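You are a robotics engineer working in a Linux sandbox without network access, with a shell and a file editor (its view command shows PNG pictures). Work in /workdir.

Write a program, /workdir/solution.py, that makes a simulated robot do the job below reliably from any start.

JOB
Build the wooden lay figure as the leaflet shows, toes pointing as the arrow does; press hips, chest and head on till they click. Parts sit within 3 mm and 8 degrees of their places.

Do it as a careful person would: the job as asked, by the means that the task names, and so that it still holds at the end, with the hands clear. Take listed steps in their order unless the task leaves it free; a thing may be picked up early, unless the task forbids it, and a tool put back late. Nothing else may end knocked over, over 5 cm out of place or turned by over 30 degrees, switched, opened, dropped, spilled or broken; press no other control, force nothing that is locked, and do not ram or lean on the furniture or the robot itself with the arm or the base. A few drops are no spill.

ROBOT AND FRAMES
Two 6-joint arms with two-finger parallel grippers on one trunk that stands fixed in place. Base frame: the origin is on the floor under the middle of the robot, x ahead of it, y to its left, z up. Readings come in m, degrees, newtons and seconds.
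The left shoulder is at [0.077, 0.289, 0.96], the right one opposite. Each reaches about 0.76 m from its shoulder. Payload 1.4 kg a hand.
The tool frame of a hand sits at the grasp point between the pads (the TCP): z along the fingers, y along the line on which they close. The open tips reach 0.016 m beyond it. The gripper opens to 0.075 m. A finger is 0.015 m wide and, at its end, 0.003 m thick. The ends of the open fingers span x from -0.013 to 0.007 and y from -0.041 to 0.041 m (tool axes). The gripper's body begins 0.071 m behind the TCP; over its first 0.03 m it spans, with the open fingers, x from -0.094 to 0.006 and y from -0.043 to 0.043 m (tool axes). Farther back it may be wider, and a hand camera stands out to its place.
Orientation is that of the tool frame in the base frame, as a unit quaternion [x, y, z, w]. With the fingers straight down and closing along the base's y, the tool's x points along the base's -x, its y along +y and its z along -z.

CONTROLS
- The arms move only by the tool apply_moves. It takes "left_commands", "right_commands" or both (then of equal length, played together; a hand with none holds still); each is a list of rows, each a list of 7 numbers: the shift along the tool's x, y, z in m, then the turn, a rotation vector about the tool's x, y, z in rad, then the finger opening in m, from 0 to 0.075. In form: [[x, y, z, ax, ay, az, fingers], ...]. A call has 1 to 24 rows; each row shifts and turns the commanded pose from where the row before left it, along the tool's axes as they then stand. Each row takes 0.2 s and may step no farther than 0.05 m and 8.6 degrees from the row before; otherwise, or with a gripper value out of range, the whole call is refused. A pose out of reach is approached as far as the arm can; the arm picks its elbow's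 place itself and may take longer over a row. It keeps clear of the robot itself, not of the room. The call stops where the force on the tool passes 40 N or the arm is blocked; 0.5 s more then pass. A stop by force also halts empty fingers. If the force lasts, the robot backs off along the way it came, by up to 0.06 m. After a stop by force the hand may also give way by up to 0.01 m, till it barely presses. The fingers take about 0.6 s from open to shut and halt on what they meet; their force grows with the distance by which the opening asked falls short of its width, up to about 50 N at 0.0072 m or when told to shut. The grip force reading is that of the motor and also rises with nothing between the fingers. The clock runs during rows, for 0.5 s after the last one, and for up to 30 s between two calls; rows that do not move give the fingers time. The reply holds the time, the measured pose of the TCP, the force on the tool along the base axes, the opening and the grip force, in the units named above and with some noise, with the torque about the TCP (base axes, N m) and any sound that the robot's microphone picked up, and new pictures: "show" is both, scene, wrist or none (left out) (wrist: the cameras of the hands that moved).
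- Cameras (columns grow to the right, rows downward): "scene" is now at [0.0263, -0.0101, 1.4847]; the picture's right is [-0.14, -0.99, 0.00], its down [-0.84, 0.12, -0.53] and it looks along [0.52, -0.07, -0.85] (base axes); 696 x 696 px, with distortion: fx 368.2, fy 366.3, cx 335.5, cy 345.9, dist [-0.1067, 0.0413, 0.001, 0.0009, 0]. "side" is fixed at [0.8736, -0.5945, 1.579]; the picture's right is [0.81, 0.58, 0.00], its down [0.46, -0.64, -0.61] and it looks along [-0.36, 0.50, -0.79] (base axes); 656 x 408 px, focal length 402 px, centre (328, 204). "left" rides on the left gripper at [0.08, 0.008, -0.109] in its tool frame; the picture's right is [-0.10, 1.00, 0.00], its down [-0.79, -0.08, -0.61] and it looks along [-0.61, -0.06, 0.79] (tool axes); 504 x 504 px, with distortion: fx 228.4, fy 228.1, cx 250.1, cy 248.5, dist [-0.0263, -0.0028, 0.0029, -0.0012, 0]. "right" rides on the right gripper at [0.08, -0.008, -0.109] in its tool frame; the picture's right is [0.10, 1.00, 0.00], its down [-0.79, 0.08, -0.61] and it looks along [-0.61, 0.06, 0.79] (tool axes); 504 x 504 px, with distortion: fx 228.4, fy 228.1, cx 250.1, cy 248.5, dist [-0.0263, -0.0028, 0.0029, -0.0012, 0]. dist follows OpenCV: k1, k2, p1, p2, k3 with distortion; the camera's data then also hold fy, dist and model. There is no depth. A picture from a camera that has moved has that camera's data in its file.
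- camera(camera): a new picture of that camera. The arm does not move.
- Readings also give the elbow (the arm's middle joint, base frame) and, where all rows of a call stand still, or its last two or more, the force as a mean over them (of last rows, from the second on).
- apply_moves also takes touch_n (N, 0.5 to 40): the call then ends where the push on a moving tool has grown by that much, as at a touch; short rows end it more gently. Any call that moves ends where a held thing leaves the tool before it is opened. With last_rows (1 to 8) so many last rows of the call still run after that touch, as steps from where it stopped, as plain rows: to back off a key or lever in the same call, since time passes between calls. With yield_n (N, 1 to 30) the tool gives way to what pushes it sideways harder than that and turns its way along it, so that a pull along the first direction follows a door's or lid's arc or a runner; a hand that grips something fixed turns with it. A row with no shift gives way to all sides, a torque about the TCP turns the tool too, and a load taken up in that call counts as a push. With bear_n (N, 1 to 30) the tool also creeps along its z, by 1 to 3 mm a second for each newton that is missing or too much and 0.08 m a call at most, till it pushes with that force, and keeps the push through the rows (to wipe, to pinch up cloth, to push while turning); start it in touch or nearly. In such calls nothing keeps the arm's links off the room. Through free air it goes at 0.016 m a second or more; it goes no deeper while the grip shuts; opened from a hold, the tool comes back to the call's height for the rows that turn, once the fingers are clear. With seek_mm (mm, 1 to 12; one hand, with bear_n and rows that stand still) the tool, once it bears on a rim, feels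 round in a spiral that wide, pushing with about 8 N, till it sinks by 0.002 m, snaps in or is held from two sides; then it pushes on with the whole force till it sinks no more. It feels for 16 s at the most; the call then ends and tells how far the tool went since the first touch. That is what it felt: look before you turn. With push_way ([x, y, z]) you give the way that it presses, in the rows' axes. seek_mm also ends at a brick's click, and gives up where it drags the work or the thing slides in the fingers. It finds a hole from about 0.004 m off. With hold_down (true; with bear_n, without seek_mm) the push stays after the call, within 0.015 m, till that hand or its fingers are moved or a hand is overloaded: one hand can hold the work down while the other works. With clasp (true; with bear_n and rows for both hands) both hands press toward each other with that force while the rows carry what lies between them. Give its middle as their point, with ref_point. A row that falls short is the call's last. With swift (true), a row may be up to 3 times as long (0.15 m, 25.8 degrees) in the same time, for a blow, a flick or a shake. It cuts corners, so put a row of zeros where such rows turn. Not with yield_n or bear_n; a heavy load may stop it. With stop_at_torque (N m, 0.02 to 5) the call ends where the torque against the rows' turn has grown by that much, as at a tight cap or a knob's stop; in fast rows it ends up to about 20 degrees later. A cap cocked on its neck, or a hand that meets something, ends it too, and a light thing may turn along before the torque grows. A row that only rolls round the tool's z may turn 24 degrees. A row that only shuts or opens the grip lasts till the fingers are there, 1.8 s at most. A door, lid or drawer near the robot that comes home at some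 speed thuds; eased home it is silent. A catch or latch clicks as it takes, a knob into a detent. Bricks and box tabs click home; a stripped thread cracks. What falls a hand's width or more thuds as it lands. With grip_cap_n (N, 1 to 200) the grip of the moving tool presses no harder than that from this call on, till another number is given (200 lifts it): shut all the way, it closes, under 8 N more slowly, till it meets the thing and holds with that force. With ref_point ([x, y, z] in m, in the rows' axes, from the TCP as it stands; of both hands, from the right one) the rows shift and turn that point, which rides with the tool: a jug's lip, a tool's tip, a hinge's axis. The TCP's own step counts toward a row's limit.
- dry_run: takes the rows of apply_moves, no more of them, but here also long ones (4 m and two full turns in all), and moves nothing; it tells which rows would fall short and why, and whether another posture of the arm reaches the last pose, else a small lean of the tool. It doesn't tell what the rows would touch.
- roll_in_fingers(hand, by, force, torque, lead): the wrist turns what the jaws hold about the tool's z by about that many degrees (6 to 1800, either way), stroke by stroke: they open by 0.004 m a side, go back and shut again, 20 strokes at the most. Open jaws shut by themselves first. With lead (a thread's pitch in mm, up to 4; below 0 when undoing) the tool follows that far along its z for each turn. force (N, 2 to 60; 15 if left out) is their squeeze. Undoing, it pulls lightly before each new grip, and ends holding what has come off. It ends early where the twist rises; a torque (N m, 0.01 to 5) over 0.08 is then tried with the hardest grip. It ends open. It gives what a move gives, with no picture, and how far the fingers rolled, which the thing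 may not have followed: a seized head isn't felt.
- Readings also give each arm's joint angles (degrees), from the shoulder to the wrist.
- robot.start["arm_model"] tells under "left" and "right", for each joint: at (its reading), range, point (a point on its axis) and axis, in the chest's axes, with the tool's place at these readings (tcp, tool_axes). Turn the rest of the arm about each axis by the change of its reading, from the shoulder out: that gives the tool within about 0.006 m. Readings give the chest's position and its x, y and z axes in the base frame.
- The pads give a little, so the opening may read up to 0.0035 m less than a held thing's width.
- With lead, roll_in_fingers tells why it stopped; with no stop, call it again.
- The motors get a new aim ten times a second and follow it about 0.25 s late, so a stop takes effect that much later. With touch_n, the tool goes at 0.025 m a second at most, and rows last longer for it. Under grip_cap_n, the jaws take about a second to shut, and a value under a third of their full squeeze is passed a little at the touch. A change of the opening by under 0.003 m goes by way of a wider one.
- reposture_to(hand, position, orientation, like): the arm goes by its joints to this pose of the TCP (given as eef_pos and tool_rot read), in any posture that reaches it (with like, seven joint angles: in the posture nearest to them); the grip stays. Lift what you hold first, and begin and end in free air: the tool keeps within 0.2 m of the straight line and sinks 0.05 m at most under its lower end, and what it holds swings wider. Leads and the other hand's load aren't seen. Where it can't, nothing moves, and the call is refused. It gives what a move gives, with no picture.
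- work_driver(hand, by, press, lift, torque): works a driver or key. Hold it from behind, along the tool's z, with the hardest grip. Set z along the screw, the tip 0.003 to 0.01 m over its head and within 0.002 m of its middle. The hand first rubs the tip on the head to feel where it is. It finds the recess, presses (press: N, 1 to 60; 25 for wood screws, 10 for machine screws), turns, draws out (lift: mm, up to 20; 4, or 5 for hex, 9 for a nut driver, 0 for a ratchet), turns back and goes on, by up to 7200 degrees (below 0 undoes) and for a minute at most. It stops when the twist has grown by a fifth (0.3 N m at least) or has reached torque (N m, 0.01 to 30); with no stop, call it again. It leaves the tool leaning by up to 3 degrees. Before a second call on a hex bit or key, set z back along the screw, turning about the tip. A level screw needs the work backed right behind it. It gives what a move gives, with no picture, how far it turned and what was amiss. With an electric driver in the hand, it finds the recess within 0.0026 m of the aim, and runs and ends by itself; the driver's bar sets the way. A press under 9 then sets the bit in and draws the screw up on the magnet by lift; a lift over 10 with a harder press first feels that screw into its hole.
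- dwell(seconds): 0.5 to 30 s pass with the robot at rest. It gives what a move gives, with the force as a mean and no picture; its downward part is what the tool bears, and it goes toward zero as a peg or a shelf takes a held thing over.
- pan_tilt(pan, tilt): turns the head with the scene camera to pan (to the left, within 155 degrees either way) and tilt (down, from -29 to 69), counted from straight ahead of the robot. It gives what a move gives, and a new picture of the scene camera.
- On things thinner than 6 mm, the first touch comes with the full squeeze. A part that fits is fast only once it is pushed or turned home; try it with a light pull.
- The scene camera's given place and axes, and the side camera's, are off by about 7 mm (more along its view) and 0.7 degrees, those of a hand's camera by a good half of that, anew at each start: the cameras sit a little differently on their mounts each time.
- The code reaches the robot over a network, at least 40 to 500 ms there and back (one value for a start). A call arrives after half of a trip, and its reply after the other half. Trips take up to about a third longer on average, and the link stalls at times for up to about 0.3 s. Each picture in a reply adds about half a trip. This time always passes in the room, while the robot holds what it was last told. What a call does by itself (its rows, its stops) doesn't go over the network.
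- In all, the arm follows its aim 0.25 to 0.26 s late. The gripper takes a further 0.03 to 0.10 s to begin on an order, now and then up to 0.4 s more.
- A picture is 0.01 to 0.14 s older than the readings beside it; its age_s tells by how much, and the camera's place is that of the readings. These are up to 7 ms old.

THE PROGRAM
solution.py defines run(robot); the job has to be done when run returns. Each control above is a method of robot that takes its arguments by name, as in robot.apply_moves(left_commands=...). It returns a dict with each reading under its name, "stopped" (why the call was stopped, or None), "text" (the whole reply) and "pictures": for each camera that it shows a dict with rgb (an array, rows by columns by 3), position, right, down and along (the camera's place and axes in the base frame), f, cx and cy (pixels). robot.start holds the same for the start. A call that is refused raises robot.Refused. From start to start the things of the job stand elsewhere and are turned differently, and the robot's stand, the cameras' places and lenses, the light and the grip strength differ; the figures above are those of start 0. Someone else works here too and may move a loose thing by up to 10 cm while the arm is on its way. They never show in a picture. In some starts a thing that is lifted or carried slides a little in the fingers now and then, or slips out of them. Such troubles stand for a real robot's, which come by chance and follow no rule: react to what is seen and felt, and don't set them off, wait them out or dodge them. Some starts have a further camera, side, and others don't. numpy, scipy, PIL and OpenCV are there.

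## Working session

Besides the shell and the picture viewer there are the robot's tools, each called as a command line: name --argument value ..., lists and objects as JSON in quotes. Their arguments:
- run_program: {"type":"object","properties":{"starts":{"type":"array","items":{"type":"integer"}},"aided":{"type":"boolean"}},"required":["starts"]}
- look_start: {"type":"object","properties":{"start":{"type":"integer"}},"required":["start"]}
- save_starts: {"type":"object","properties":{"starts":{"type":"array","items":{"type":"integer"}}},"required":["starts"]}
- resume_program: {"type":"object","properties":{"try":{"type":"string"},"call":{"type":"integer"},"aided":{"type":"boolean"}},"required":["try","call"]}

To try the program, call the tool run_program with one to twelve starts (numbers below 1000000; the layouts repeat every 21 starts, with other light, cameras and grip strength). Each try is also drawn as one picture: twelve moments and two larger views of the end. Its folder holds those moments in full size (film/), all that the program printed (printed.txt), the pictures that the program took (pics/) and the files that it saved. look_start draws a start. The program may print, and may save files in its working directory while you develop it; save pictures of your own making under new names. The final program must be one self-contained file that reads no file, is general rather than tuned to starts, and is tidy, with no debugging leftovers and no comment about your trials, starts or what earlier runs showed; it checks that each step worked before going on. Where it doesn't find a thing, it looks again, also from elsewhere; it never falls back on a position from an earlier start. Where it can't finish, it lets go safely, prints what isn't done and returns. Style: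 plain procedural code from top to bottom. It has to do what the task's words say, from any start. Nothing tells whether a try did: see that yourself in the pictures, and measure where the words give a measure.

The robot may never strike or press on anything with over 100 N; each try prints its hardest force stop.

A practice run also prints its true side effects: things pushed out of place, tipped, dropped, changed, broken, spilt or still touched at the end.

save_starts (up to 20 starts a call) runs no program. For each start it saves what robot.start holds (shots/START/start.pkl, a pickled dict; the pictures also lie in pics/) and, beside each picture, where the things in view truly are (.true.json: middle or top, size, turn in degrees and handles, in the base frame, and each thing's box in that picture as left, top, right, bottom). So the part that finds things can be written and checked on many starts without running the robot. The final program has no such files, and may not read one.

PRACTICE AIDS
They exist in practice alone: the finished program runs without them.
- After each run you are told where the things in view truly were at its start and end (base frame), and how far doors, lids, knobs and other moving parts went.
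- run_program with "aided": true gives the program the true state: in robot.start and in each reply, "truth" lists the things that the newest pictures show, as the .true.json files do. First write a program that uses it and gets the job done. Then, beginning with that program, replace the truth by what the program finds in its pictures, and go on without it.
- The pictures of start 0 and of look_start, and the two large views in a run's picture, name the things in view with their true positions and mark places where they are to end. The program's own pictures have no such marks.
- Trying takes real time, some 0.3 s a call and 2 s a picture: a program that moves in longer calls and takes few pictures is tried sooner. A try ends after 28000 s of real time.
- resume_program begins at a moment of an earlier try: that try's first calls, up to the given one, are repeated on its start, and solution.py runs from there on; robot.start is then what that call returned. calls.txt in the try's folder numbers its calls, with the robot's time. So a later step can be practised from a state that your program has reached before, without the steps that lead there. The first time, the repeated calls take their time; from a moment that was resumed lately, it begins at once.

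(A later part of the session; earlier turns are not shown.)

```bash
cd /workdir; cat src/10_head.py src/20_parts.py src/30_arm.py
```

```text
"""Builds the wooden lay figure on its stand.

One Kalman filter holds the errors of the arms and cameras and the pose of every part, and is fed with the
outlines of the parts in the pictures. One hand threads a part while the other hand's camera watches from the side.
Poses are 4x4 matrices in the base frame; lengths are in metres, angles in radians, unless a name says otherwise.
"""
import re
from functools import partial
from types import SimpleNamespace as Record

import cv2
import numpy as np
from scipy.ndimage import maximum_filter
from scipy.sparse.csgraph import dijkstra
from scipy.spatial import ConvexHull
from scipy.spatial.transform import Rotation

MM, DEG = 1e-3, np.pi / 180
X, Y, Z = 0, 1, 2
UP = np.array([0., 0., 1.])
HANDS = ('left', 'right')
OTHER = {'left': 'right', 'right': 'left'}
SIDE = {'left': 1, 'right': -1}
MAT_TOP, TABLE_TOP = .739, .730
MAT_SIZE = np.array([.55, .84])
SIX_SIDES = np.r_[np.eye(3), -np.eye(3)]
NOTHING = np.zeros((0, 4))
LIGHT, DARK, BARE, BLACK, GREY, SOMBRE = range(6)

world = Record()


class Setback(Exception):
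    """A step did not work; the caller looks at the scene again and goes on from what it finds."""


class NoWay(Setback):
    """An arm has no way to go where it should; nothing has moved."""


# ---------------------------------------------------------------------------------------------------- geometry

def norm(v):
    return np.sqrt(np.sum(np.square(v), axis=-1))


def unit(v):
    return v / (norm(v)[..., None] + 1e-12)


def grid(*axes):
    return np.stack(np.meshgrid(*axes, indexing='ij'), -1).reshape(-1, len(axes)).astype(float)


def shift(*v):
    v = np.asarray(v[0] if len(v) == 1 else v, float)
    T = np.tile(np.eye(4), v.shape[:-1] + (1, 1))
    T[..., :3, 3] = v
    return T


def turn(axis, angle):
    i, j = (axis + 1) % 3, (axis + 2) % 3
    T = np.tile(np.eye(4), np.shape(angle) + (1, 1))
    T[..., i, i] = T[..., j, j] = np.cos(angle)
    T[..., j, i] = np.sin(angle)
    T[..., i, j] = -T[..., j, i]
    return T


def nudged(T, step):
    """T shifted by step[:3] and turned about its own origin by the rotation vector step[3:]."""
    out = T.copy()
    out[:3, :3] = cv2.Rodrigues(np.array(step[3:], float))[0] @ T[:3, :3]
    out[:3, 3] += step[:3]
    return out


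def difference(A, B):
    """The step that nudges B into A."""
    return np.r_[A[:3, 3] - B[:3, 3], Rotation.from_matrix(A[:3, :3] @ B[:3, :3].T).as_rotvec()]


def inverse(T):
    out = np.zeros_like(T)
    out[..., :3, :3] = np.swapaxes(T[..., :3, :3], -1, -2)
    out[..., :3, 3:] = -out[..., :3, :3] @ T[..., :3, 3:]
    out[..., 3, 3] = 1
    return out


def apply(T, points):
    return points @ np.swapaxes(T[..., :3, :3], -1, -2) + (T[..., None, :3, 3] if np.ndim(points) > 1 else T[..., :3, 3])


def heading(v):
    return np.arctan2(v[..., Y], v[..., X])


def wrap(angle, period=2 * np.pi):
    return (angle + period / 2) % period - period / 2


def on_plane(x, y, yaw, z=MAT_TOP):
    return shift(np.stack(np.broadcast_arrays(x, y, z), -1)) @ turn(Z, yaw)


def facets(points, bevels):
    """Planes (outward normal, offset) of the convex hull, with further planes that touch it from the given sides."""
    return np.unique(np.round(np.r_[ConvexHull(points).equations, np.c_[bevels, -(points @ bevels.T).max(0)]], 5), axis=0)


def moved(T, spheres):
    centres = apply(T, spheres[:, :3])
    return np.concatenate([centres, np.broadcast_to(spheres[:, 3:], centres.shape[:-1] + (1,))], -1)


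def sphere_gap(a, b):
    return (norm(a[..., None, :3] - b[:, :3]) - a[..., 3:] - b[:, 3]).min((-1, -2), initial=1.)


def chain(a, b, radius, gap):
    """Spheres (x, y, z, radius) along a line."""
    n = int(norm(np.subtract(b, a)) / gap) + 2
    return np.c_[np.linspace(a, b, n), np.full(n, radius)]


# ---------------------------------------------------------------------------------------------------- the parts
# Each part's frame has its origin at the mouth of its bore and z along the bore. The figure faces -y.

def lathe(radii, heights, squash=1., sides=24):
    """Vertices of a turned piece. Millimetres in, metres out; a pair of heights is spread evenly."""
    z = np.linspace(*heights, len(radii)) if len(heights) == 2 else heights
    a = np.arange(sides) * 2 * np.pi / sides
    return np.array([(r * np.cos(t), r * np.sin(t) * squash, h) for r, h in zip(radii, z) for t in a]) * MM


def ball(centre, radius):
    a = np.linspace(.15, np.pi - .15, 11)
    return lathe(radius * np.sin(a), -radius * np.cos(a)) + centre


def spheres_in(points):
    """A few spheres that fill a convex piece to within 2 mm of its surface."""
    planes = facets(points, SIX_SIDES)
    step = max(1.5 * MM, np.ptp(points, axis=0).max() / 30)
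    cells = grid(*[(a + b) / 2 + step * np.arange(-n, n + 1) for a, b in zip(points.min(0), points.max(0))
                   for n in [int((b - a) / 2 / step)]])
    depth = -np.max([cells @ p[:3] + p[3] for p in planes], axis=0)
    inner = np.c_[cells, depth][depth > .55 * depth.max()]
    skin = np.r_[cells[(depth > 0) & (depth < step)], points[::3]]
    covers = np.array([norm(skin - s[:3]) < s[3] + 2 * MM for s in inner])
    chosen = []
    while covers.sum(1).max() > len(skin) / 300:
        chosen.append(covers.sum(1).argmax())
        covers = covers[:, ~covers[chosen[-1]]]
    return inner[chosen] + [0, 0, 0, .5 * MM]


def shape(pieces, ways, grips, makeshifts=(), leans=((X, 90),), rods=(), pins=(), flips=False, bored=True):
    """ways: how many turns about z look alike (0: any). grips: (point in mm, azimuths in degrees or None, width).
    makeshifts: further grips, in which it may turn. leans: the ways it can lie other than upright (axis, degrees).
    flips: whether it is the same upside down. bored: whether its bore goes right through."""
    points = np.vstack([p for _, p in pieces])
    spheres = [spheres_in(p) for m, p in pieces if m != BARE]
    spheres += [chain(a, b, r, 2 * r) for a, b, r in list(rods) + list(pins)]
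    return Record(pieces=pieces, ways=ways, grips=grips, makeshifts=makeshifts, leans=leans, rods=rods, flips=flips,
                  bored=bored, points=points, spheres=np.vstack(spheres), height=points[:, Z].max(),
                  middle=(points.min(0) + points.max(0)) / 2)


FOOT_SECTIONS = [(12, 3.5, 3.2, 7), (8, 6.4, 5.4, 12.5), (1, 7.3, 6.5, 13), (-6, 7.8, 6.2, 13), (-12, 8.1, 7, 10.8),
                 (-18, 8.3, 8.1, 7.8), (-24, 6.4, 5.6, 6.6), (-30, 3.6, 3.6, 4.8)]
FOOT = np.array([(s * w, y, z) for y, low, high, top in FOOT_SECTIONS for s in (-1, 1)
                 for w, z in ((low, 0), (low, top / 2), (high, top))]) * MM
ARROW = np.array([(-11.5, -36.5, 20), (11.5, -36.5, 20), (0, -52.5, 20)]) * MM
LEG_RODS = [shift(s * .018, 0, .020) for s in (-1, 1)]
ARM_RODS = [shift(s * .0329, 0, .043) @ turn(Y, s * 28 * DEG) for s in (-1, 1)]
LEG_ROD_LENGTH, ARM_ROD_LENGTH, ROD_RADIUS = .143, .097, .002
CROSSWISE = (0, 90, 180, 270)

SHAPES = {
    'stand': shape([(DARK, lathe([62, 62, 56.5], [5.5, 14.3, 20.2], sides=72)), (BARE, ARROW)], 1,
                   [((s * 18, 0, 148), None, 4) for s in (-1, 1)], leans=(),
                   rods=[(T[:3, 3], apply(T, UP * LEG_ROD_LENGTH), ROD_RADIUS) for T in LEG_RODS], bored=False),
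    'foot': shape([(LIGHT, FOOT)], 1, [((0, y, z), (90, 270), 16) for y, z in ((2, 7), (-6, 7), (-15, 5.5))],
                  [((0, -9, 4.7), (0, 180), 42)], leans=((Y, 90), (Y, -90), (Y, 180))),
    'shin': shape([(LIGHT, lathe([5.5, 6.1, 6.7, 7.2, 7.6, 8.05, 8.2, 7.8, 6.3], [0, 49.2]))], 0, [((0, 0, 33), None, 17)]),
    'knee': shape([(DARK, lathe([5.2, 6.6, 7.6, 8.1, 8.3, 8.1, 7.6, 6.6, 5.2], [0, 14]))], 0, [((0, 0, 7), None, 17)],
                  flips=True),
    'thigh': shape([(LIGHT, lathe([6.6, 7.6, 8.6, 9.4, 10, 10.5, 10.5, 9.9, 8.3], [0, 54.2]))], 0, [((0, 0, 36), None, 22)]),
    'hips': shape([(LIGHT, lathe([23.7, 26.8, 29.5, 29.8, 29.6, 28, 25, 21.8, 10.5], [0, 30], .55, 40))], 2,
                  [((0, 0, 45), CROSSWISE, 6), ((0, 0, 14), (0, 180), 33)], pins=[(UP * .03, UP * .054, .0035)], bored=False),
    'waist': shape([(DARK, lathe([8.7, 10.6, 11.8, 12.5, 12.8, 12.5, 11.8, 10.6, 8.7], [0, 13.7]))], 0,
                   [((0, 0, 7), None, 26)], leans=((X, 45), (X, 90)), flips=True),
    'chest': shape([(LIGHT, lathe([18.3, 21, 24.5, 27, 28.5, 28.8, 27.3, 14.3], [0, 7.7, 15.4, 23, 30.7, 38.4, 46, 53.3], .6, 40))]
                   + [(DARK, ball(T[:3, 3], 9.4)) for T in ARM_RODS], 2,
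                   [((0, 0, 39), (0, 180), 34.5), ((0, 0, 60), None, 5)],
                   rods=[(apply(T, UP * .009), apply(T, UP * ARM_ROD_LENGTH), ROD_RADIUS) for T in ARM_RODS],
                   pins=[(UP * .053, UP * .062, .0025)], bored=False),
    'head': shape([(LIGHT, lathe([6, 8.8, 10.8, 12.6, 13.6, 13.3, 11.3, 8.1, 4.2],
                                 [13, 14.5, 18, 23.3, 29.6, 35.8, 41.1, 44.7, 46])),
                   (DARK, lathe([7.5, 6.4], [0, 14]))], 0, [((0, 0, 31), None, 27)], bored=False),
    'upper arm': shape([(LIGHT, lathe([6.2, 7.2, 7.8, 7.85, 7.85, 7.65, 7.3, 6.8, 6.3], [0, 31.3])),
                        (DARK, lathe([4.9, 6.7, 7.1, 6.7, 5.2], [31.3, 42]))], 0,
                       [((0, 0, 18), None, 16), ((0, 0, 36.5), None, 14)]),
    'forearm': shape([(LIGHT, lathe([5.7, 6.6, 6.8, 6.7, 6.4, 6, 5.7, 5.2, 4.7], [0, 35.2]))], 0,
                     [((0, 0, 17), None, 13), ((0, 0, 29), None, 11)]),
    'hand': shape([(LIGHT, lathe([5.4, 6.5, 7.9, 8.5, 8.9, 8.6, 8.05, 6.7, 3.2], [0, 29.2], .75))], 2,
                  [((0, 0, 16), (0,), 14)], [((0, 0, 16), (30, 60, 75, 90, 105, 120, 150), 16.5)], bored=False),
}
KIT = ['stand', 'hips', 'waist', 'chest', 'head'] + 2 * ['foot', 'shin', 'knee', 'thigh', 'upper arm', 'forearm', 'hand']


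# ---------------------------------------------------------------------------------------------------- the arms

SHOULDER = {h: np.array([.06, .3 * SIDE[h], .96]) for h in HANDS}
LINKS = [shift(0, 0, 0), shift(.02, 0, 0), shift(0, 0, .264), shift(-.06, 0, .2449), shift(0, 0, .074), shift(0, 0, 0)]
AXES = (Z, Y, Y, Y, X, Z)
TOOL = np.array([.0439, 0, .1663])
LOWEST, HIGHEST = np.array([-140, -85, 18, -88, -88, -118]) * DEG, np.array([140, 100, 170, 88, 88, 118]) * DEG
STIFFNESS = np.array([80., 80., 80., 10., 10., 10.])
LENS = {h: np.array([.08, .008 * SIDE[h], -.109]) for h in HANDS}
WIDEST = .075


def frames(hand, q):
    """Poses of the six joints and, last, of the tool."""
    T, out = shift(SHOULDER[hand]), []
    for j in range(6):
        T = T @ LINKS[j] @ turn(AXES[j], q[..., j])
        out.append(T)
    return np.stack(out + [T @ shift(TOOL)], -3)


def joint_twists(F):
    """For each joint, the velocity of the base frame's origin and the spin that it gives the tool."""
    spin = F[range(6), :3, AXES]
    return np.c_[np.cross(F[:6, :3, 3], spin), spin].T


def joints_for(hand, T):
    """Joint angles for tool poses; NaN where the arm is too short."""
    wrist = T[..., :3, 3] - T[..., :3, :3] @ TOOL - SHOULDER[hand]
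    swing = heading(wrist)
    M = turn(Z, -swing) @ T
    pitch = wrap(np.arctan2(M[..., 0, 2], M[..., 2, 2]) - np.pi / 2) + np.pi / 2
    upper, fore, bend = LINKS[2][Z, 3], norm(LINKS[3][:3, 3]), np.arctan2(-LINKS[3][X, 3], LINKS[3][Z, 3])
    r = norm(wrist[..., :2]) - LINKS[1][X, 3] - LINKS[4][Z, 3] * np.sin(pitch)
    z = wrist[..., Z] - LINKS[4][Z, 3] * np.cos(pitch)
    cosine = (r * r + z * z - upper ** 2 - fore ** 2) / (2 * upper * fore)
    elbow = np.arccos(np.where(abs(cosine) <= 1, cosine, np.nan))
    lift = np.arctan2(r, z) - np.arctan2(fore * np.sin(elbow), upper + fore * np.cos(elbow))
    return np.stack([swing, lift, elbow + bend, pitch - lift - elbow - bend, -np.arcsin(np.clip(M[..., 1, 2], -1, 1)),
                     np.arctan2(M[..., 1, 0], M[..., 1, 1])], -1)


def aimed(azimuth, tilt):
    """Tool orientation with the fingers tilted from straight down toward an azimuth, closing horizontally."""
    return turn(Z, azimuth) @ turn(Y, np.pi - tilt)


def slab(*sections, bevels=SIX_SIDES):
    """A convex piece from sections (z, x from, x to, y from, y to) in mm; returns its corners and planes."""
    corners = np.array([(x, y, z) for z, x0, x1, y0, y1 in sections for x in (x0, x1) for y in (y0, y1)]) * MM
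    return corners, facets(corners, bevels)


FINGER = [slab((16, -5.5, 5.5, 0, 3), (2, -17, 6, 0, 5.5), bevels=unit(grid([-1, 0, 1], [-1, 0, 1], [.45, 1.3]))),
          slab((2, -17, 6, 0, 5.5), (-42, -53, 6, 0, 24)),
          slab((-42, -53, 6, 0, 24), (-64, -76, 7, 0, 28), (-72, -90, 7, 0, 28))]
HAND_BODY = [slab((-66, -94, 7, -48, 48), (-102, -94, 7, -48, 48)), slab((-100, -76, -12, -32, 32), (-200, -76, -12, -32, 32))]
CAMERA = {h: [slab(*[(z, x0, x1, 8 * SIDE[h] - 14, 8 * SIDE[h] + 14) for z, x0, x1 in
                     ((-100, 84, 88), (-116, 64, 101), (-123, 66, 104), (-139, 80, 84))]),
              slab((-104, 0, 75, -10, 10), (-128, 0, 85, -10, 10))] for h in HANDS}


def hand_pieces(hand, opening, camera=True):
    """The convex pieces (corners, planes) of a gripper in its tool frame."""
    pieces = []
    for s in (-1, 1):
        for corners, planes in FINGER:
            planes = planes * [1, s, 1, 1]
            planes[:, 3] -= planes[:, Y] * s * opening / 2
            pieces.append((corners * [1, s, 1] + [0, s * opening / 2, 0], planes))
    return pieces + HAND_BODY + (CAMERA[hand] if camera else [])


ARM_PIECES = [(1, slab((-40, -42, 42, -50, 50), (300, -42, 42, -50, 50))),
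              (2, slab((-40, -60, 40, -42, 42), (30, -100, 40, -42, 42), (280, -95, -25, -42, 42))),
              (3, slab((-35, -42, 42, -45, 45), (112, -42, 42, -45, 45))),
              (3, slab(*[(z, -95, -35, -y, y) for z, y in ((35, 15), (58, 31), (87, 31), (105, 13))]))]


def arm_spheres(hand, F, opening):
    """An arm with the joint poses F as coarse spheres, from the fingers back to the shoulder."""
    side = [[(-.001, s * opening / 2, .008, .01), (-.009, s * (opening / 2 + .006), -.012, .017),
             (-.018, s * (opening / 2 + .01), -.04, .03), (-.016, s * .035, -.078, .035), (-.07, s * .035, -.078, .035)]
            for s in (-1, 1)]
    local = [(6, np.vstack(side)), (6, chain(LENS[hand] + [.007, 0, -.01], (0, 0, -.11), .022, .03)),
             (6, chain((-.044, 0, -.1), (-.044, 0, -.16), .04, .04)), (3, np.array([(0, 0, .074, .055), (-.065, 0, .07, .044), (0, 0, 0, .055)])),
             (2, chain((-.06, 0, .245), (-.03, 0, .02), .055, .05)), (1, chain((0, 0, .264), (0, 0, 0), .06, .06))]
    return np.concatenate([moved(F[..., i, :, :], spheres) for i, spheres in local], -2)
```

```bash
cd /workdir; cat src/40_filter.py src/60_space.py src/65_motion.py
```

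```text
# ---------------------------------------------------------------------------------------------------- the estimate
# The state holds each arm's joint offsets, joint plays and tool error, each camera's mount, and a small step
# for each thing, counted in the axes of what carries it: the room, a hand or another thing.

OFFSETS, PLAYS, TOOLS = {'left': 0, 'right': 24}, {'left': 6, 'right': 30}, {'left': 12, 'right': 36}
MOUNTS = {'left': 18, 'right': 42, 'scene': 48}
PLAY = np.array([.15, .15, .15, .25, .25, .25]) * DEG


def six(at):
    return slice(at, at + 6)


def spread(mm, degrees):
    return np.r_[np.ones(3) * mm * MM, np.ones(3) * degrees * DEG]


ARM_DOUBT = np.r_[np.array([1.2, 1.2, 1.2, 2.5, 2.5, 3]) * DEG, PLAY, spread(3, .3), spread(3.5, .5)]
ROBOT_DOUBT = np.r_[ARM_DOUBT, ARM_DOUBT, spread(7, .7)]


def start_estimate():
    world.x, world.P = np.zeros(len(ROBOT_DOUBT)), np.diag(ROBOT_DOUBT ** 2)
    world.things, world.mat = [new_thing(kind) for kind in KIT], new_thing('mat')
    world.stand = world.things[0]


def new_thing(kind):
    world.x, world.P = np.pad(world.x, (0, 6)), np.pad(world.P, (0, 6))
    return Record(kind=kind, shape=SHAPES.get(kind), at=len(world.x) - 6, parent=None, T=np.eye(4), state='lost',
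                  doubted=False, failures=[], removals=0, step=None)


def true_joints(hand, joints=None):
    return (joints or world.joints)[hand] + world.x[six(OFFSETS[hand])] + world.x[six(PLAYS[hand])]


def tool_error(hand):
    return nudged(np.eye(4), world.x[six(TOOLS[hand])])


def true_frames(hand, q):
    F = frames(hand, q)
    F[..., -1, :, :] = F[..., -1, :, :] @ tool_error(hand)
    return F


def solve(hand, T):
    """True joint angles that bring the true tool to these poses."""
    return joints_for(hand, T @ inverse(tool_error(hand)))


def pose(body, joints=None):
    """Pose of the room (None), a hand (its name), a thing or a seat."""
    if body is None:
        return np.eye(4)
    if isinstance(body, str):
        return true_frames(body, true_joints(body, joints))[-1]
    return pose(body.parent, joints) @ nudged(body.T, world.x[six(body.at)])


def carried(J, at, axes, origin):
    """Adds to a Jacobian the six states that shift and turn a body along given axes."""
    J[:, six(at)] = np.block([[axes, np.cross(origin, axes.T).T], [np.zeros((3, 3)), axes]])
    return J


def jacobian(body, joints):
    """How the body's twist depends on the state."""
    if body is None or isinstance(body, str):
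        J = np.zeros((6, len(world.x)))
        if body:
            F = frames(body, true_joints(body, joints))
            J[:, six(OFFSETS[body])] = J[:, six(PLAYS[body])] = joint_twists(F)
            carried(J, TOOLS[body], F[-1, :3, :3], F[-1, :3, 3])
        return J
    return carried(jacobian(body.parent, joints), body.at, pose(body.parent, joints)[:3, :3], pose(body, joints)[:3, 3])


def anchor(thing, state, parent, T, sigma, pivot=None):
    """Starts a thing's estimate afresh at the pose T."""
    thing.state, thing.parent, thing.T = state, parent, inverse(pose(parent)) @ T
    s = six(thing.at)
    world.x[s] = world.P[s] = world.P[:, s] = 0
    loosen(thing, sigma, pivot)


def loosen(thing, sigma, pivot=None):
    """The thing may have shifted, and turned about a pivot, in the frame of what carries it."""
    A = np.eye(6)
    if pivot is not None:
        A[:3, 3:] = np.cross(pivot - thing.T[:3, 3], np.eye(3)).T
    world.P[six(thing.at), six(thing.at)] += A * sigma ** 2 @ A.T


def age_play(hand, travel):
    """What is known of an arm's play fades as its joints travel."""
    keep = np.exp(-norm(travel) / (25 * DEG)) * (.7 + .3 * np.exp(-abs(travel) / DEG))
    s = six(PLAYS[hand])
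    world.x[s] *= keep
    world.P[s] *= keep[:, None]
    world.P[:, s] *= keep
    world.P[s, s] += np.diag((1 - keep ** 2) * PLAY ** 2)


def present():
    """The things whose places are known."""
    return [t for t in world.things if (world.stand if t.state == 'mounted' else t).state != 'lost']


def lost():
    return [t for t in world.things if t.state == 'lost']


def held(hand):
    return next((t for t in world.things if t.state == 'held' and t.parent == hand), None)


def present_spheres(ignore=()):
    return np.vstack([NOTHING] + [moved(pose(t), t.shape.spheres) for t in present() if not any(t is i for i in ignore)])


def place_camera(view):
    """Sets the view's camera pose, its Jacobian and the pieces that may hide things, from the state."""
    hand = view.camera if view.camera in HANDS else None
    carrier = pose(hand, view.joints)
    view.T = carrier @ nudged(world.mount[hand] if hand else view.given, world.x[six(MOUNTS[view.camera])])
    view.J = carried(jacobian(hand, view.joints), MOUNTS[view.camera], carrier[:3, :3], view.T[:3, 3])
    view.screens = [(np.eye(4), BEAM)] + [(pose(world.mat), LEAFLET)] * (world.mat.state != 'lost')
    for h in HANDS:
        F = true_frames(h, true_joints(h, view.joints))
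        view.screens += [(F[-1], piece) for piece in hand_pieces(h, view.opening[h], h != hand)]
        view.screens += [(F[i], piece) for i, piece in ARM_PIECES if h != hand]


def fuse(views, sense, rounds):
    """Iterated Kalman update. sense(view, round) yields, piece by piece, what carries the piece, its points,
    the picture directions in which they were measured, the offsets found, their weights and the piece's common error."""
    start, identity = world.x.copy(), np.eye(len(world.x))
    for k in range(rounds):
        H, g = np.zeros_like(world.P), np.zeros_like(world.x)
        for view in views:
            place_camera(view)
            for relative, points, normals, offsets, weights, common in sense(view, k):
                A = np.c_[pixel_rates(view, points, normals), offsets]
                B = np.c_[normals, np.ones(len(points))] * common
                AB = (A.T * weights) @ B
                M = (A.T * weights) @ A - AB @ np.linalg.solve((B.T * weights) @ B + np.eye(3), AB.T)
                H += relative.T @ M[:6, :6] @ relative
                g += relative.T @ M[:6, 6]
        gain = np.linalg.solve(identity + world.P @ H, world.P)
        world.x = start + gain @ (g + H @ (world.x - start))
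    world.P = (gain + gain.T) / 2
    for view in views:
        place_camera(view)



# ---------------------------------------------------------------------------------------------------- free space

PEGS = np.array([(x, y, 3, 3) for x, y in [(-95, 340), (-175, 340), (-95, 210), (-175, 210), (-167, -332)]
                 + [(-67, -140 - 50 * i) for i in range(6)]]) * MM
LEAFLET_RIM = np.vstack([chain(LEAFLET[0][a], LEAFLET[0][b], .006, .012) for a, b in ((0, 4), (4, 5), (5, 1))])
BEAM, POST = slab((740, -200, 165, -415, 415), (905, -200, 165, -415, 415)), slab((900, -60, 60, -60, 60), (1550, -60, 60, -60, 60))
BEAM_RIM = chain((.157, -.22, .897), (.157, .22, .897), .011, .015)
ARM_GAP, TRAVEL_GAP, LEAST_GAP = .025, .02, .003
HOME = {h: joints_for(h, shift(SHOULDER[h]) @ turn(Z, SIDE[h] * 35 * DEG) @ shift(.25, 0, .14) @ aimed(0, 45 * DEG)) for h in HANDS}


def room_spheres(ignore=()):
    return np.vstack([present_spheres(ignore), BEAM_RIM, moved(pose(world.mat), np.r_[PEGS, LEAFLET_RIM])])


def arm_at(hand, q, opening):
    """An arm at one or more postures, as spheres that include the gap that the other arm has to keep."""
    return arm_spheres(hand, true_frames(hand, q), opening).reshape(-1, 4) + [0, 0, 0, ARM_GAP]


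def strain(hand, q):
    """A cost that grows near the joints' limits and is infinite beyond them."""
    q = q - world.x[six(OFFSETS[hand])]
    spare = np.nan_to_num(np.minimum(q - LOWEST, HIGHEST - q), nan=-1)
    cost = np.exp(-spare / (np.array([8, 8, 14, 6, 10, 10]) * DEG)).sum(-1) * 2 + .25 * (q[..., 4] ** 2 + .3 * q[..., 5] ** 2)
    return np.where((spare > 0).all(-1), cost, np.inf)


def outside(piece, points):
    planes = piece[1].astype(np.float32)
    return (planes[:, :3] @ points.reshape(-1, 3).T.astype(np.float32) + planes[:, 3:]).max(0).reshape(points.shape[:-1])


def table_gap(points):
    """How far points lie from the leaflet and the robot's beam, and above the table and any lost thing that may stand on it."""
    unseen = max([0] + [t.shape.spheres[:, Z].max() for t in lost()])
    return np.min([points[..., Z] - level(points) - unseen, outside(BEAM, points),
                   outside(LEAFLET, apply(inverse(pose(world.mat)), points))], axis=0)


def clearance(hand, q, opening, spheres, load=NOTHING):
    """For each posture, the smallest gap of the arm and its load to the room and to the spheres."""
    if len(q) > 300:
        return np.concatenate([clearance(hand, some, opening, spheres, load) for some in np.array_split(q, 2)])
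    F = true_frames(hand, q)
    cargo = moved(F[:, -1], load)
    coarse = np.concatenate([arm_spheres(hand, F, opening)[:, :-8], cargo], 1)
    gap = (norm(coarse[..., :3] - SHOULDER[hand]) - coarse[..., 3]).min(1) - .08
    for piece, leeway in (POST, 0), (BEAM, .015):
        gap = np.minimum(gap, (outside(piece, coarse[..., :3]) - coarse[..., 3]).min(1) + leeway)
    gap = np.minimum(gap, (table_gap(cargo[..., :3]) - cargo[..., 3]).min(1, initial=.05))
    for link, pieces in [(6, hand_pieces(hand, opening))] + [(i, [piece]) for i, piece in ARM_PIECES]:
        corners = np.vstack([c for c, _ in pieces])
        allowance = np.where((link == 6) & (corners[:, Z] > 0), 3.5 * MM, -4 * MM) + (link == 1)
        gap = np.minimum(gap, (table_gap(apply(F[:, link], corners)) + allowance).min(1))
        corners = np.r_[corners, load[:, :3]] if link == 6 else corners
        middle, half = (corners.max(0) + corners.min(0)) / 2, np.ptp(corners, axis=0) / 2
        centres = apply(F[:, link], middle)
        squares = np.square(centres).sum(1)[:, None] - 2 * centres @ spheres[:, :3].T + np.square(spheres[:, :3]).sum(1)
        n, m = np.nonzero(squares < np.square(norm(half) + spheres[:, 3] + .03))
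        local = np.einsum('ni,nij->nj', spheres[m, :3] - F[n, link, :3, 3], F[n, link, :3, :3])
        near = (abs(local - middle) - half).max(1, initial=-1) < spheres[m, 3] + .04
        n, local, radii = n[near], local[near], spheres[m[near], 3]
        gaps = [(planes[:, :3] @ local.T + planes[:, 3:]).max(0) for _, planes in pieces]
        gaps += [norm(local - s[:3]) - s[3] for s in load if link == 6]
        np.minimum.at(gap, n, np.min(gaps, axis=0) - radii)
    return gap


def sweep_length(a, b):
    """Roughly how far the farthest part of an arm travels between postures."""
    return norm((a - b) * [.55, .55, .45, .25, .19, .13])


def by_ways(hand, ends, count):
    """Postures that a way between two others may pass through: some regular ones and so many at random."""
    tools = true_frames(hand, ends)[:, -1]
    inward = unit((SHOULDER[hand] - tools[:, :3, 3]) * [1, 1, 0])
    poses = [shift(UP * up + inward * back) @ tools @ shift(0, 0, -out)
             for up, back, out in grid([0, .05, .12, .2], [0, .1], [0, .06])[1:]]
    poses += [shift(SHOULDER[hand]) @ turn(Z, swing * DEG) @ shift(r, 0, z) @ aimed(0, 45 * DEG)[None]
              for swing, r, z in grid(np.arange(-60, 61, 20), [.26, .38], [-.03, .08, .2])]
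    steps = (world.random.normal(size=(count, 6)) + np.r_[UP, 0, 0, 0]) * spread(90, 20) * np.linspace(.2, 1, count)[:, None]
    poses += [[nudged(tool, step) for tool in tools] for step in steps]
    vias = np.vstack([solve(hand, np.vstack(poses)), HOME[hand]])
    return vias[np.isfinite(strain(hand, vias))]


def route(hand, goal, opening):
    """Postures by which the arm reaches the goal, as clear of everything as may be."""
    thing, other = held(hand), OTHER[hand]
    load = moved(inverse(pose(hand)) @ pose(thing), thing.shape.spheres) if thing else NOTHING
    spheres = np.vstack([room_spheres([thing]), arm_at(other, true_joints(other), world.opening[other])])
    ends = np.array([true_joints(hand), goal])
    end_gaps = clearance(hand, ends, opening, spheres, load)
    for gap, growth, count in (TRAVEL_GAP, .2, 0), (.015, .1, 25), (.01, .03, 60), (.006, 0, 90):
        vias = by_ways(hand, ends, count)
        nodes = np.r_[ends, vias[clearance(hand, vias, opening, spheres, load) > gap / 2]]
        off_mat = ~on_mat(true_frames(hand, nodes)[:, -1, :3, 3]) * (.3 if thing else 0)
        lengths = sweep_length(nodes[:, None], nodes) + .05 + off_mat + off_mat[:, None]
        checked = set()
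        for _ in range(250):
            total, before = dijkstra(lengths, indices=0, return_predecessors=True)
            if not np.isfinite(total[1]):
                break
            path = [1]
            while path[0]:
                path.insert(0, before[path[0]])
            for a, b in [edge for edge in zip(path, path[1:]) if edge not in checked]:
                q = np.linspace(nodes[a], nodes[b], int(sweep_length(nodes[a], nodes[b]) / .012) + 2)
                wanted = np.minimum((end_gaps + growth * sweep_length(q[:, None], ends)).min(1) - 2 * MM, gap)
                if (clearance(hand, q, opening, spheres, load) < wanted).any():
                    lengths[a, b] = lengths[b, a] = np.inf
                    break
                checked.add((a, b))
            else:
                return nodes[path[1:]]
    raise NoWay(f'the {hand} arm has no free way')


# ---------------------------------------------------------------------------------------------------- moving

USUAL_SAG = np.array([0, .2, .1, 0, 0, 0]) * DEG
MOST_LAG = 9.7 * DEG


def read_pose(reply, hand):
    T = shift(reply[hand + '_eef_pos'])
    T[:3, :3] = Rotation.from_quat(reply[hand + '_tool_rot']).as_matrix()
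    return T


def note(reply):
    """Takes a reply's readings into the estimate."""
    for hand in HANDS:
        q = joints_for(hand, read_pose(reply, hand))
        if not np.isfinite(q).all():
            a, s = np.array(reply[hand + '_joint angles']), -SIDE[hand]
            q = np.array([s * a[0], a[1], a[3], a[4], s * (a[5] - 90), s * a[6]]) * DEG
        travelled = q - world.joints.get(hand, q)
        age_play(hand, travelled)
        world.sag[hand] = USUAL_SAG + (world.sag[hand] - USUAL_SAG) * np.exp(-norm(travelled) / (40 * DEG))
        world.joints[hand], world.opening[hand] = q, reply[hand + '_opening']
    world.sounds += re.findall('snap|click|pop', str(reply.get('heard')))
    world.reply = reply
    return reply


def take_command(hand):
    """Makes the pose at which the tool stands its commanded pose."""
    reply = world.reply
    world.aim[hand], world.sent[hand] = world.joints[hand], read_pose(reply, hand)
    try:
        note(world.robot.reposture_to(hand=hand, position=reply[hand + '_eef_pos'], orientation=reply[hand + '_tool_rot'],
                                      like=reply[hand + '_joint angles']))
    except world.robot.Refused:
        pass


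def command(hand, q, push=None):
    """What to ask of the soft joints for the true posture q, with the tool pushing with the given force."""
    F = frames(hand, q)
    twists = joint_twists(F)
    push = world.push[hand] if push is None else push
    give = (push @ twists[:3] + np.cross(F[-1, :3, 3], push) @ twists[3:]) / STIFFNESS
    give /= max(1, abs(give).max() / MOST_LAG)
    return q - world.x[six(OFFSETS[hand])] - world.x[six(PLAYS[hand])] - world.sag[hand] + give


def rows_to(hand, tools):
    """Rows that lead the commanded pose through these poses; the robot counts in steps of 0.1 mm."""
    rows = []
    for tool in tools:
        step = np.round(difference(inverse(world.sent[hand]) @ tool, np.eye(4)), 4)
        world.sent[hand] = world.sent[hand] @ nudged(np.eye(4), step)
        rows.append([*step.tolist(), world.grip[hand]])
    return rows


def mount(thing, step, height=0.):
    anchor(thing, 'mounted', step, pose(step) @ shift(UP * height), spread([.3, .3, 1], [.7, .7, 4 * (thing.shape.ways > 0)]))
    step.thing, step.good, thing.step = thing, False, None


def note_fall(thing):
    """A thing has left the fingers: it is taken to be on its rod or on the table below, till a look tells."""
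    world.push[thing.parent], thing.doubted = np.zeros(3), True
    if thing.step:
        mount(thing, thing.step)
    else:
        set_loose(thing, shift(UP * (MAT_TOP - pose(thing)[Z, 3])) @ pose(thing), 5, 5)


def send(rows, **options):
    """Plays rows for one or both hands. After a stop, their commands start anew from where they stand."""
    reply = note(world.robot.apply_moves(**{hand + '_commands': rows[hand] for hand in rows}, **options))
    trouble = reply['stopped']
    for hand in HANDS:
        thing = held(hand)
        if reply['stopped'] and hand in rows:
            world.aim[hand], world.sent[hand] = world.joints[hand], read_pose(reply, hand)
        if thing and not world.grip[hand] and (world.opening[hand] < max(thing.width - .008, .001) or 'left the tool' in str(trouble)):
            note_fall(thing)
            trouble = f'the {thing.kind} slipped out of the fingers'
    if trouble:
        raise Setback(trouble)
    return reply


def play(hand, commands, opening=None, **options):
    """Leads the arm's command through these joint angles, each taking one row or as many as it needs."""
    if not np.isfinite(commands).all():
        raise NoWay(f'the {hand} arm cannot reach')
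    world.grip[hand] = world.grip[hand] if opening is None else float(np.clip(opening, 0, WIDEST))
    path = [world.aim[hand]]
    for q in commands:
        tools = frames(hand, np.linspace(path[-1], q, 9))[:, -1]
        steps = np.array([difference(a, b) for a, b in zip(tools[1:], tools)])
        count = int(8 * max(norm(steps[:, :3]).max() / .045, norm(steps[:, 3:]).max() / (8 * DEG))) + 1
        path += list(np.linspace(path[-1], q, count + 1)[1:])
    tools = frames(hand, np.array(path[1:]))[:, -1]
    for i in range(0, len(tools), 24):
        send({hand: rows_to(hand, tools[i:i + 24])}, **options)
    world.aim[hand] = path[-1]


def set_fingers(hand, opening, **options):
    play(hand, [world.aim[hand]], opening, **options)


def travel(hand, goal, opening=None):
    """Takes the arm to a posture by a free way."""
    if opening and clearance(hand, true_joints(hand)[None], opening, room_spheres())[0] < 2 * LEAST_GAP:
        opening = None
    way = route(hand, goal, opening or world.opening[hand])
    play(hand, [world.aim[hand]] + [command(hand, q) for q in np.repeat(way, 2, axis=0)[:-1]], opening)
    if norm(difference(pose(hand), true_frames(hand, goal)[-1]) / spread(25, 10)) > 1:
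        world.aim[hand] = world.joints[hand]
        raise Setback(f'the {hand} arm did not arrive')


def glide(hand, tool, learn=0., push=None, pace=1.):
    """Moves the tool straight to a pose, so smoothly that the joints trail their commands evenly.
    The share learn of what they trail by is asked for on top from then on. Returns how far off the tool ends."""
    goal = solve(hand, tool)
    if not np.isfinite(goal).all():
        raise NoWay(f'the {hand} arm cannot reach')
    start, end = frames(hand, np.array([world.aim[hand], command(hand, goal, push)]))[:, -1]
    change = difference(end, start)
    t = np.linspace(0, 1, int(2 * np.sqrt(max(norm(change[:3]), .1 * norm(change[3:])) / MM) / pace) + 4)[1:]
    play(hand, joints_for(hand, np.array([nudged(start, change * s) for s in t * t * (3 - 2 * t)])))
    world.sag[hand] = np.clip(world.sag[hand] + learn * (true_joints(hand) - goal), -3 * DEG, 3 * DEG)
    return (inverse(tool) @ pose(hand))[:3, 3]


def relax(hand):
    """Takes away whatever the tool pushes with."""
    world.push[hand] = np.zeros(3)
    glide(hand, pose(hand), pace=1.5)


def back(tool, distance):
    """A tool pose drawn back along its fingers."""
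    return tool @ shift(0, 0, -distance)


def go_home(*hands):
    """Takes the arms out of the way; the other arm goes first if it bars the way."""
    for hand in hands:
        if sweep_length(true_joints(hand), HOME[hand]) > .04:
            try:
                travel(hand, HOME[hand], None if held(hand) else WIDEST)
            except NoWay:
                for mover in OTHER[hand], hand:
                    travel(mover, HOME[mover], None if held(mover) else WIDEST)


def look(*cameras):
    """New views from the scene camera or from the given hands, with the arms at rest."""
    rows = {h: [[0.] * 6 + [world.grip[h]]] for h in HANDS if h in cameras or 'scene' in cameras}
    reply = send(rows, show='scene' if 'scene' in cameras else 'wrist')
    return [classify(new_view(camera, reply['pictures'][camera])) for camera in cameras]


def behind(eye, points, spheres):
    """Whether any of the spheres stands between the eye and one of the points."""
    rays, offsets = unit(points - eye), spheres[:, :3] - eye
    along = np.clip(rays @ offsets.T, 0, norm(points - eye)[:, None] - .01)
    return (norm(offsets - along[..., None] * rays[:, None]) < spheres[:, 3]).any()


def viewpoint(hand, probes, preference, spheres, screens=(), hiders=NOTHING):
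    """The posture that shows the probes to the hand's camera; preference(directions, distances) is a further cost."""
    target, screens = probes.mean(0), [(pose(world.mat), LEAFLET), *screens]
    swing, tilt, below, distance = grid(np.arange(-90, 91, 15) * DEG, np.arange(-15, 76, 10) * DEG,
                                        np.array([8, 20, 30]) * DEG, [.14, .18, .22, .28, .35, .45]).T
    tools = aimed(heading(target - SHOULDER[hand]) + swing, tilt)
    directions = (tools @ turn(Y, -below))[:, :3, Z]
    eyes = target - directions * distance[:, None]
    q = solve(hand, shift(eyes) @ tools @ shift(-LENS[hand]))
    cost = strain(hand, q) + preference(directions, distance) + (30 * DEG - below)
    order = np.argsort(cost)[:np.isfinite(cost).sum()]
    for some in np.array_split(order, len(order) // 60 + 1):
        for i in some[clearance(hand, q[some], WIDEST, spheres) > TRAVEL_GAP] if len(some) else ():
            if not screened(eyes[i], probes, screens, .004).any() and not behind(eyes[i], probes, hiders):
                return q[i]
    raise NoWay(f'the {hand} hand has no place to look from')
```

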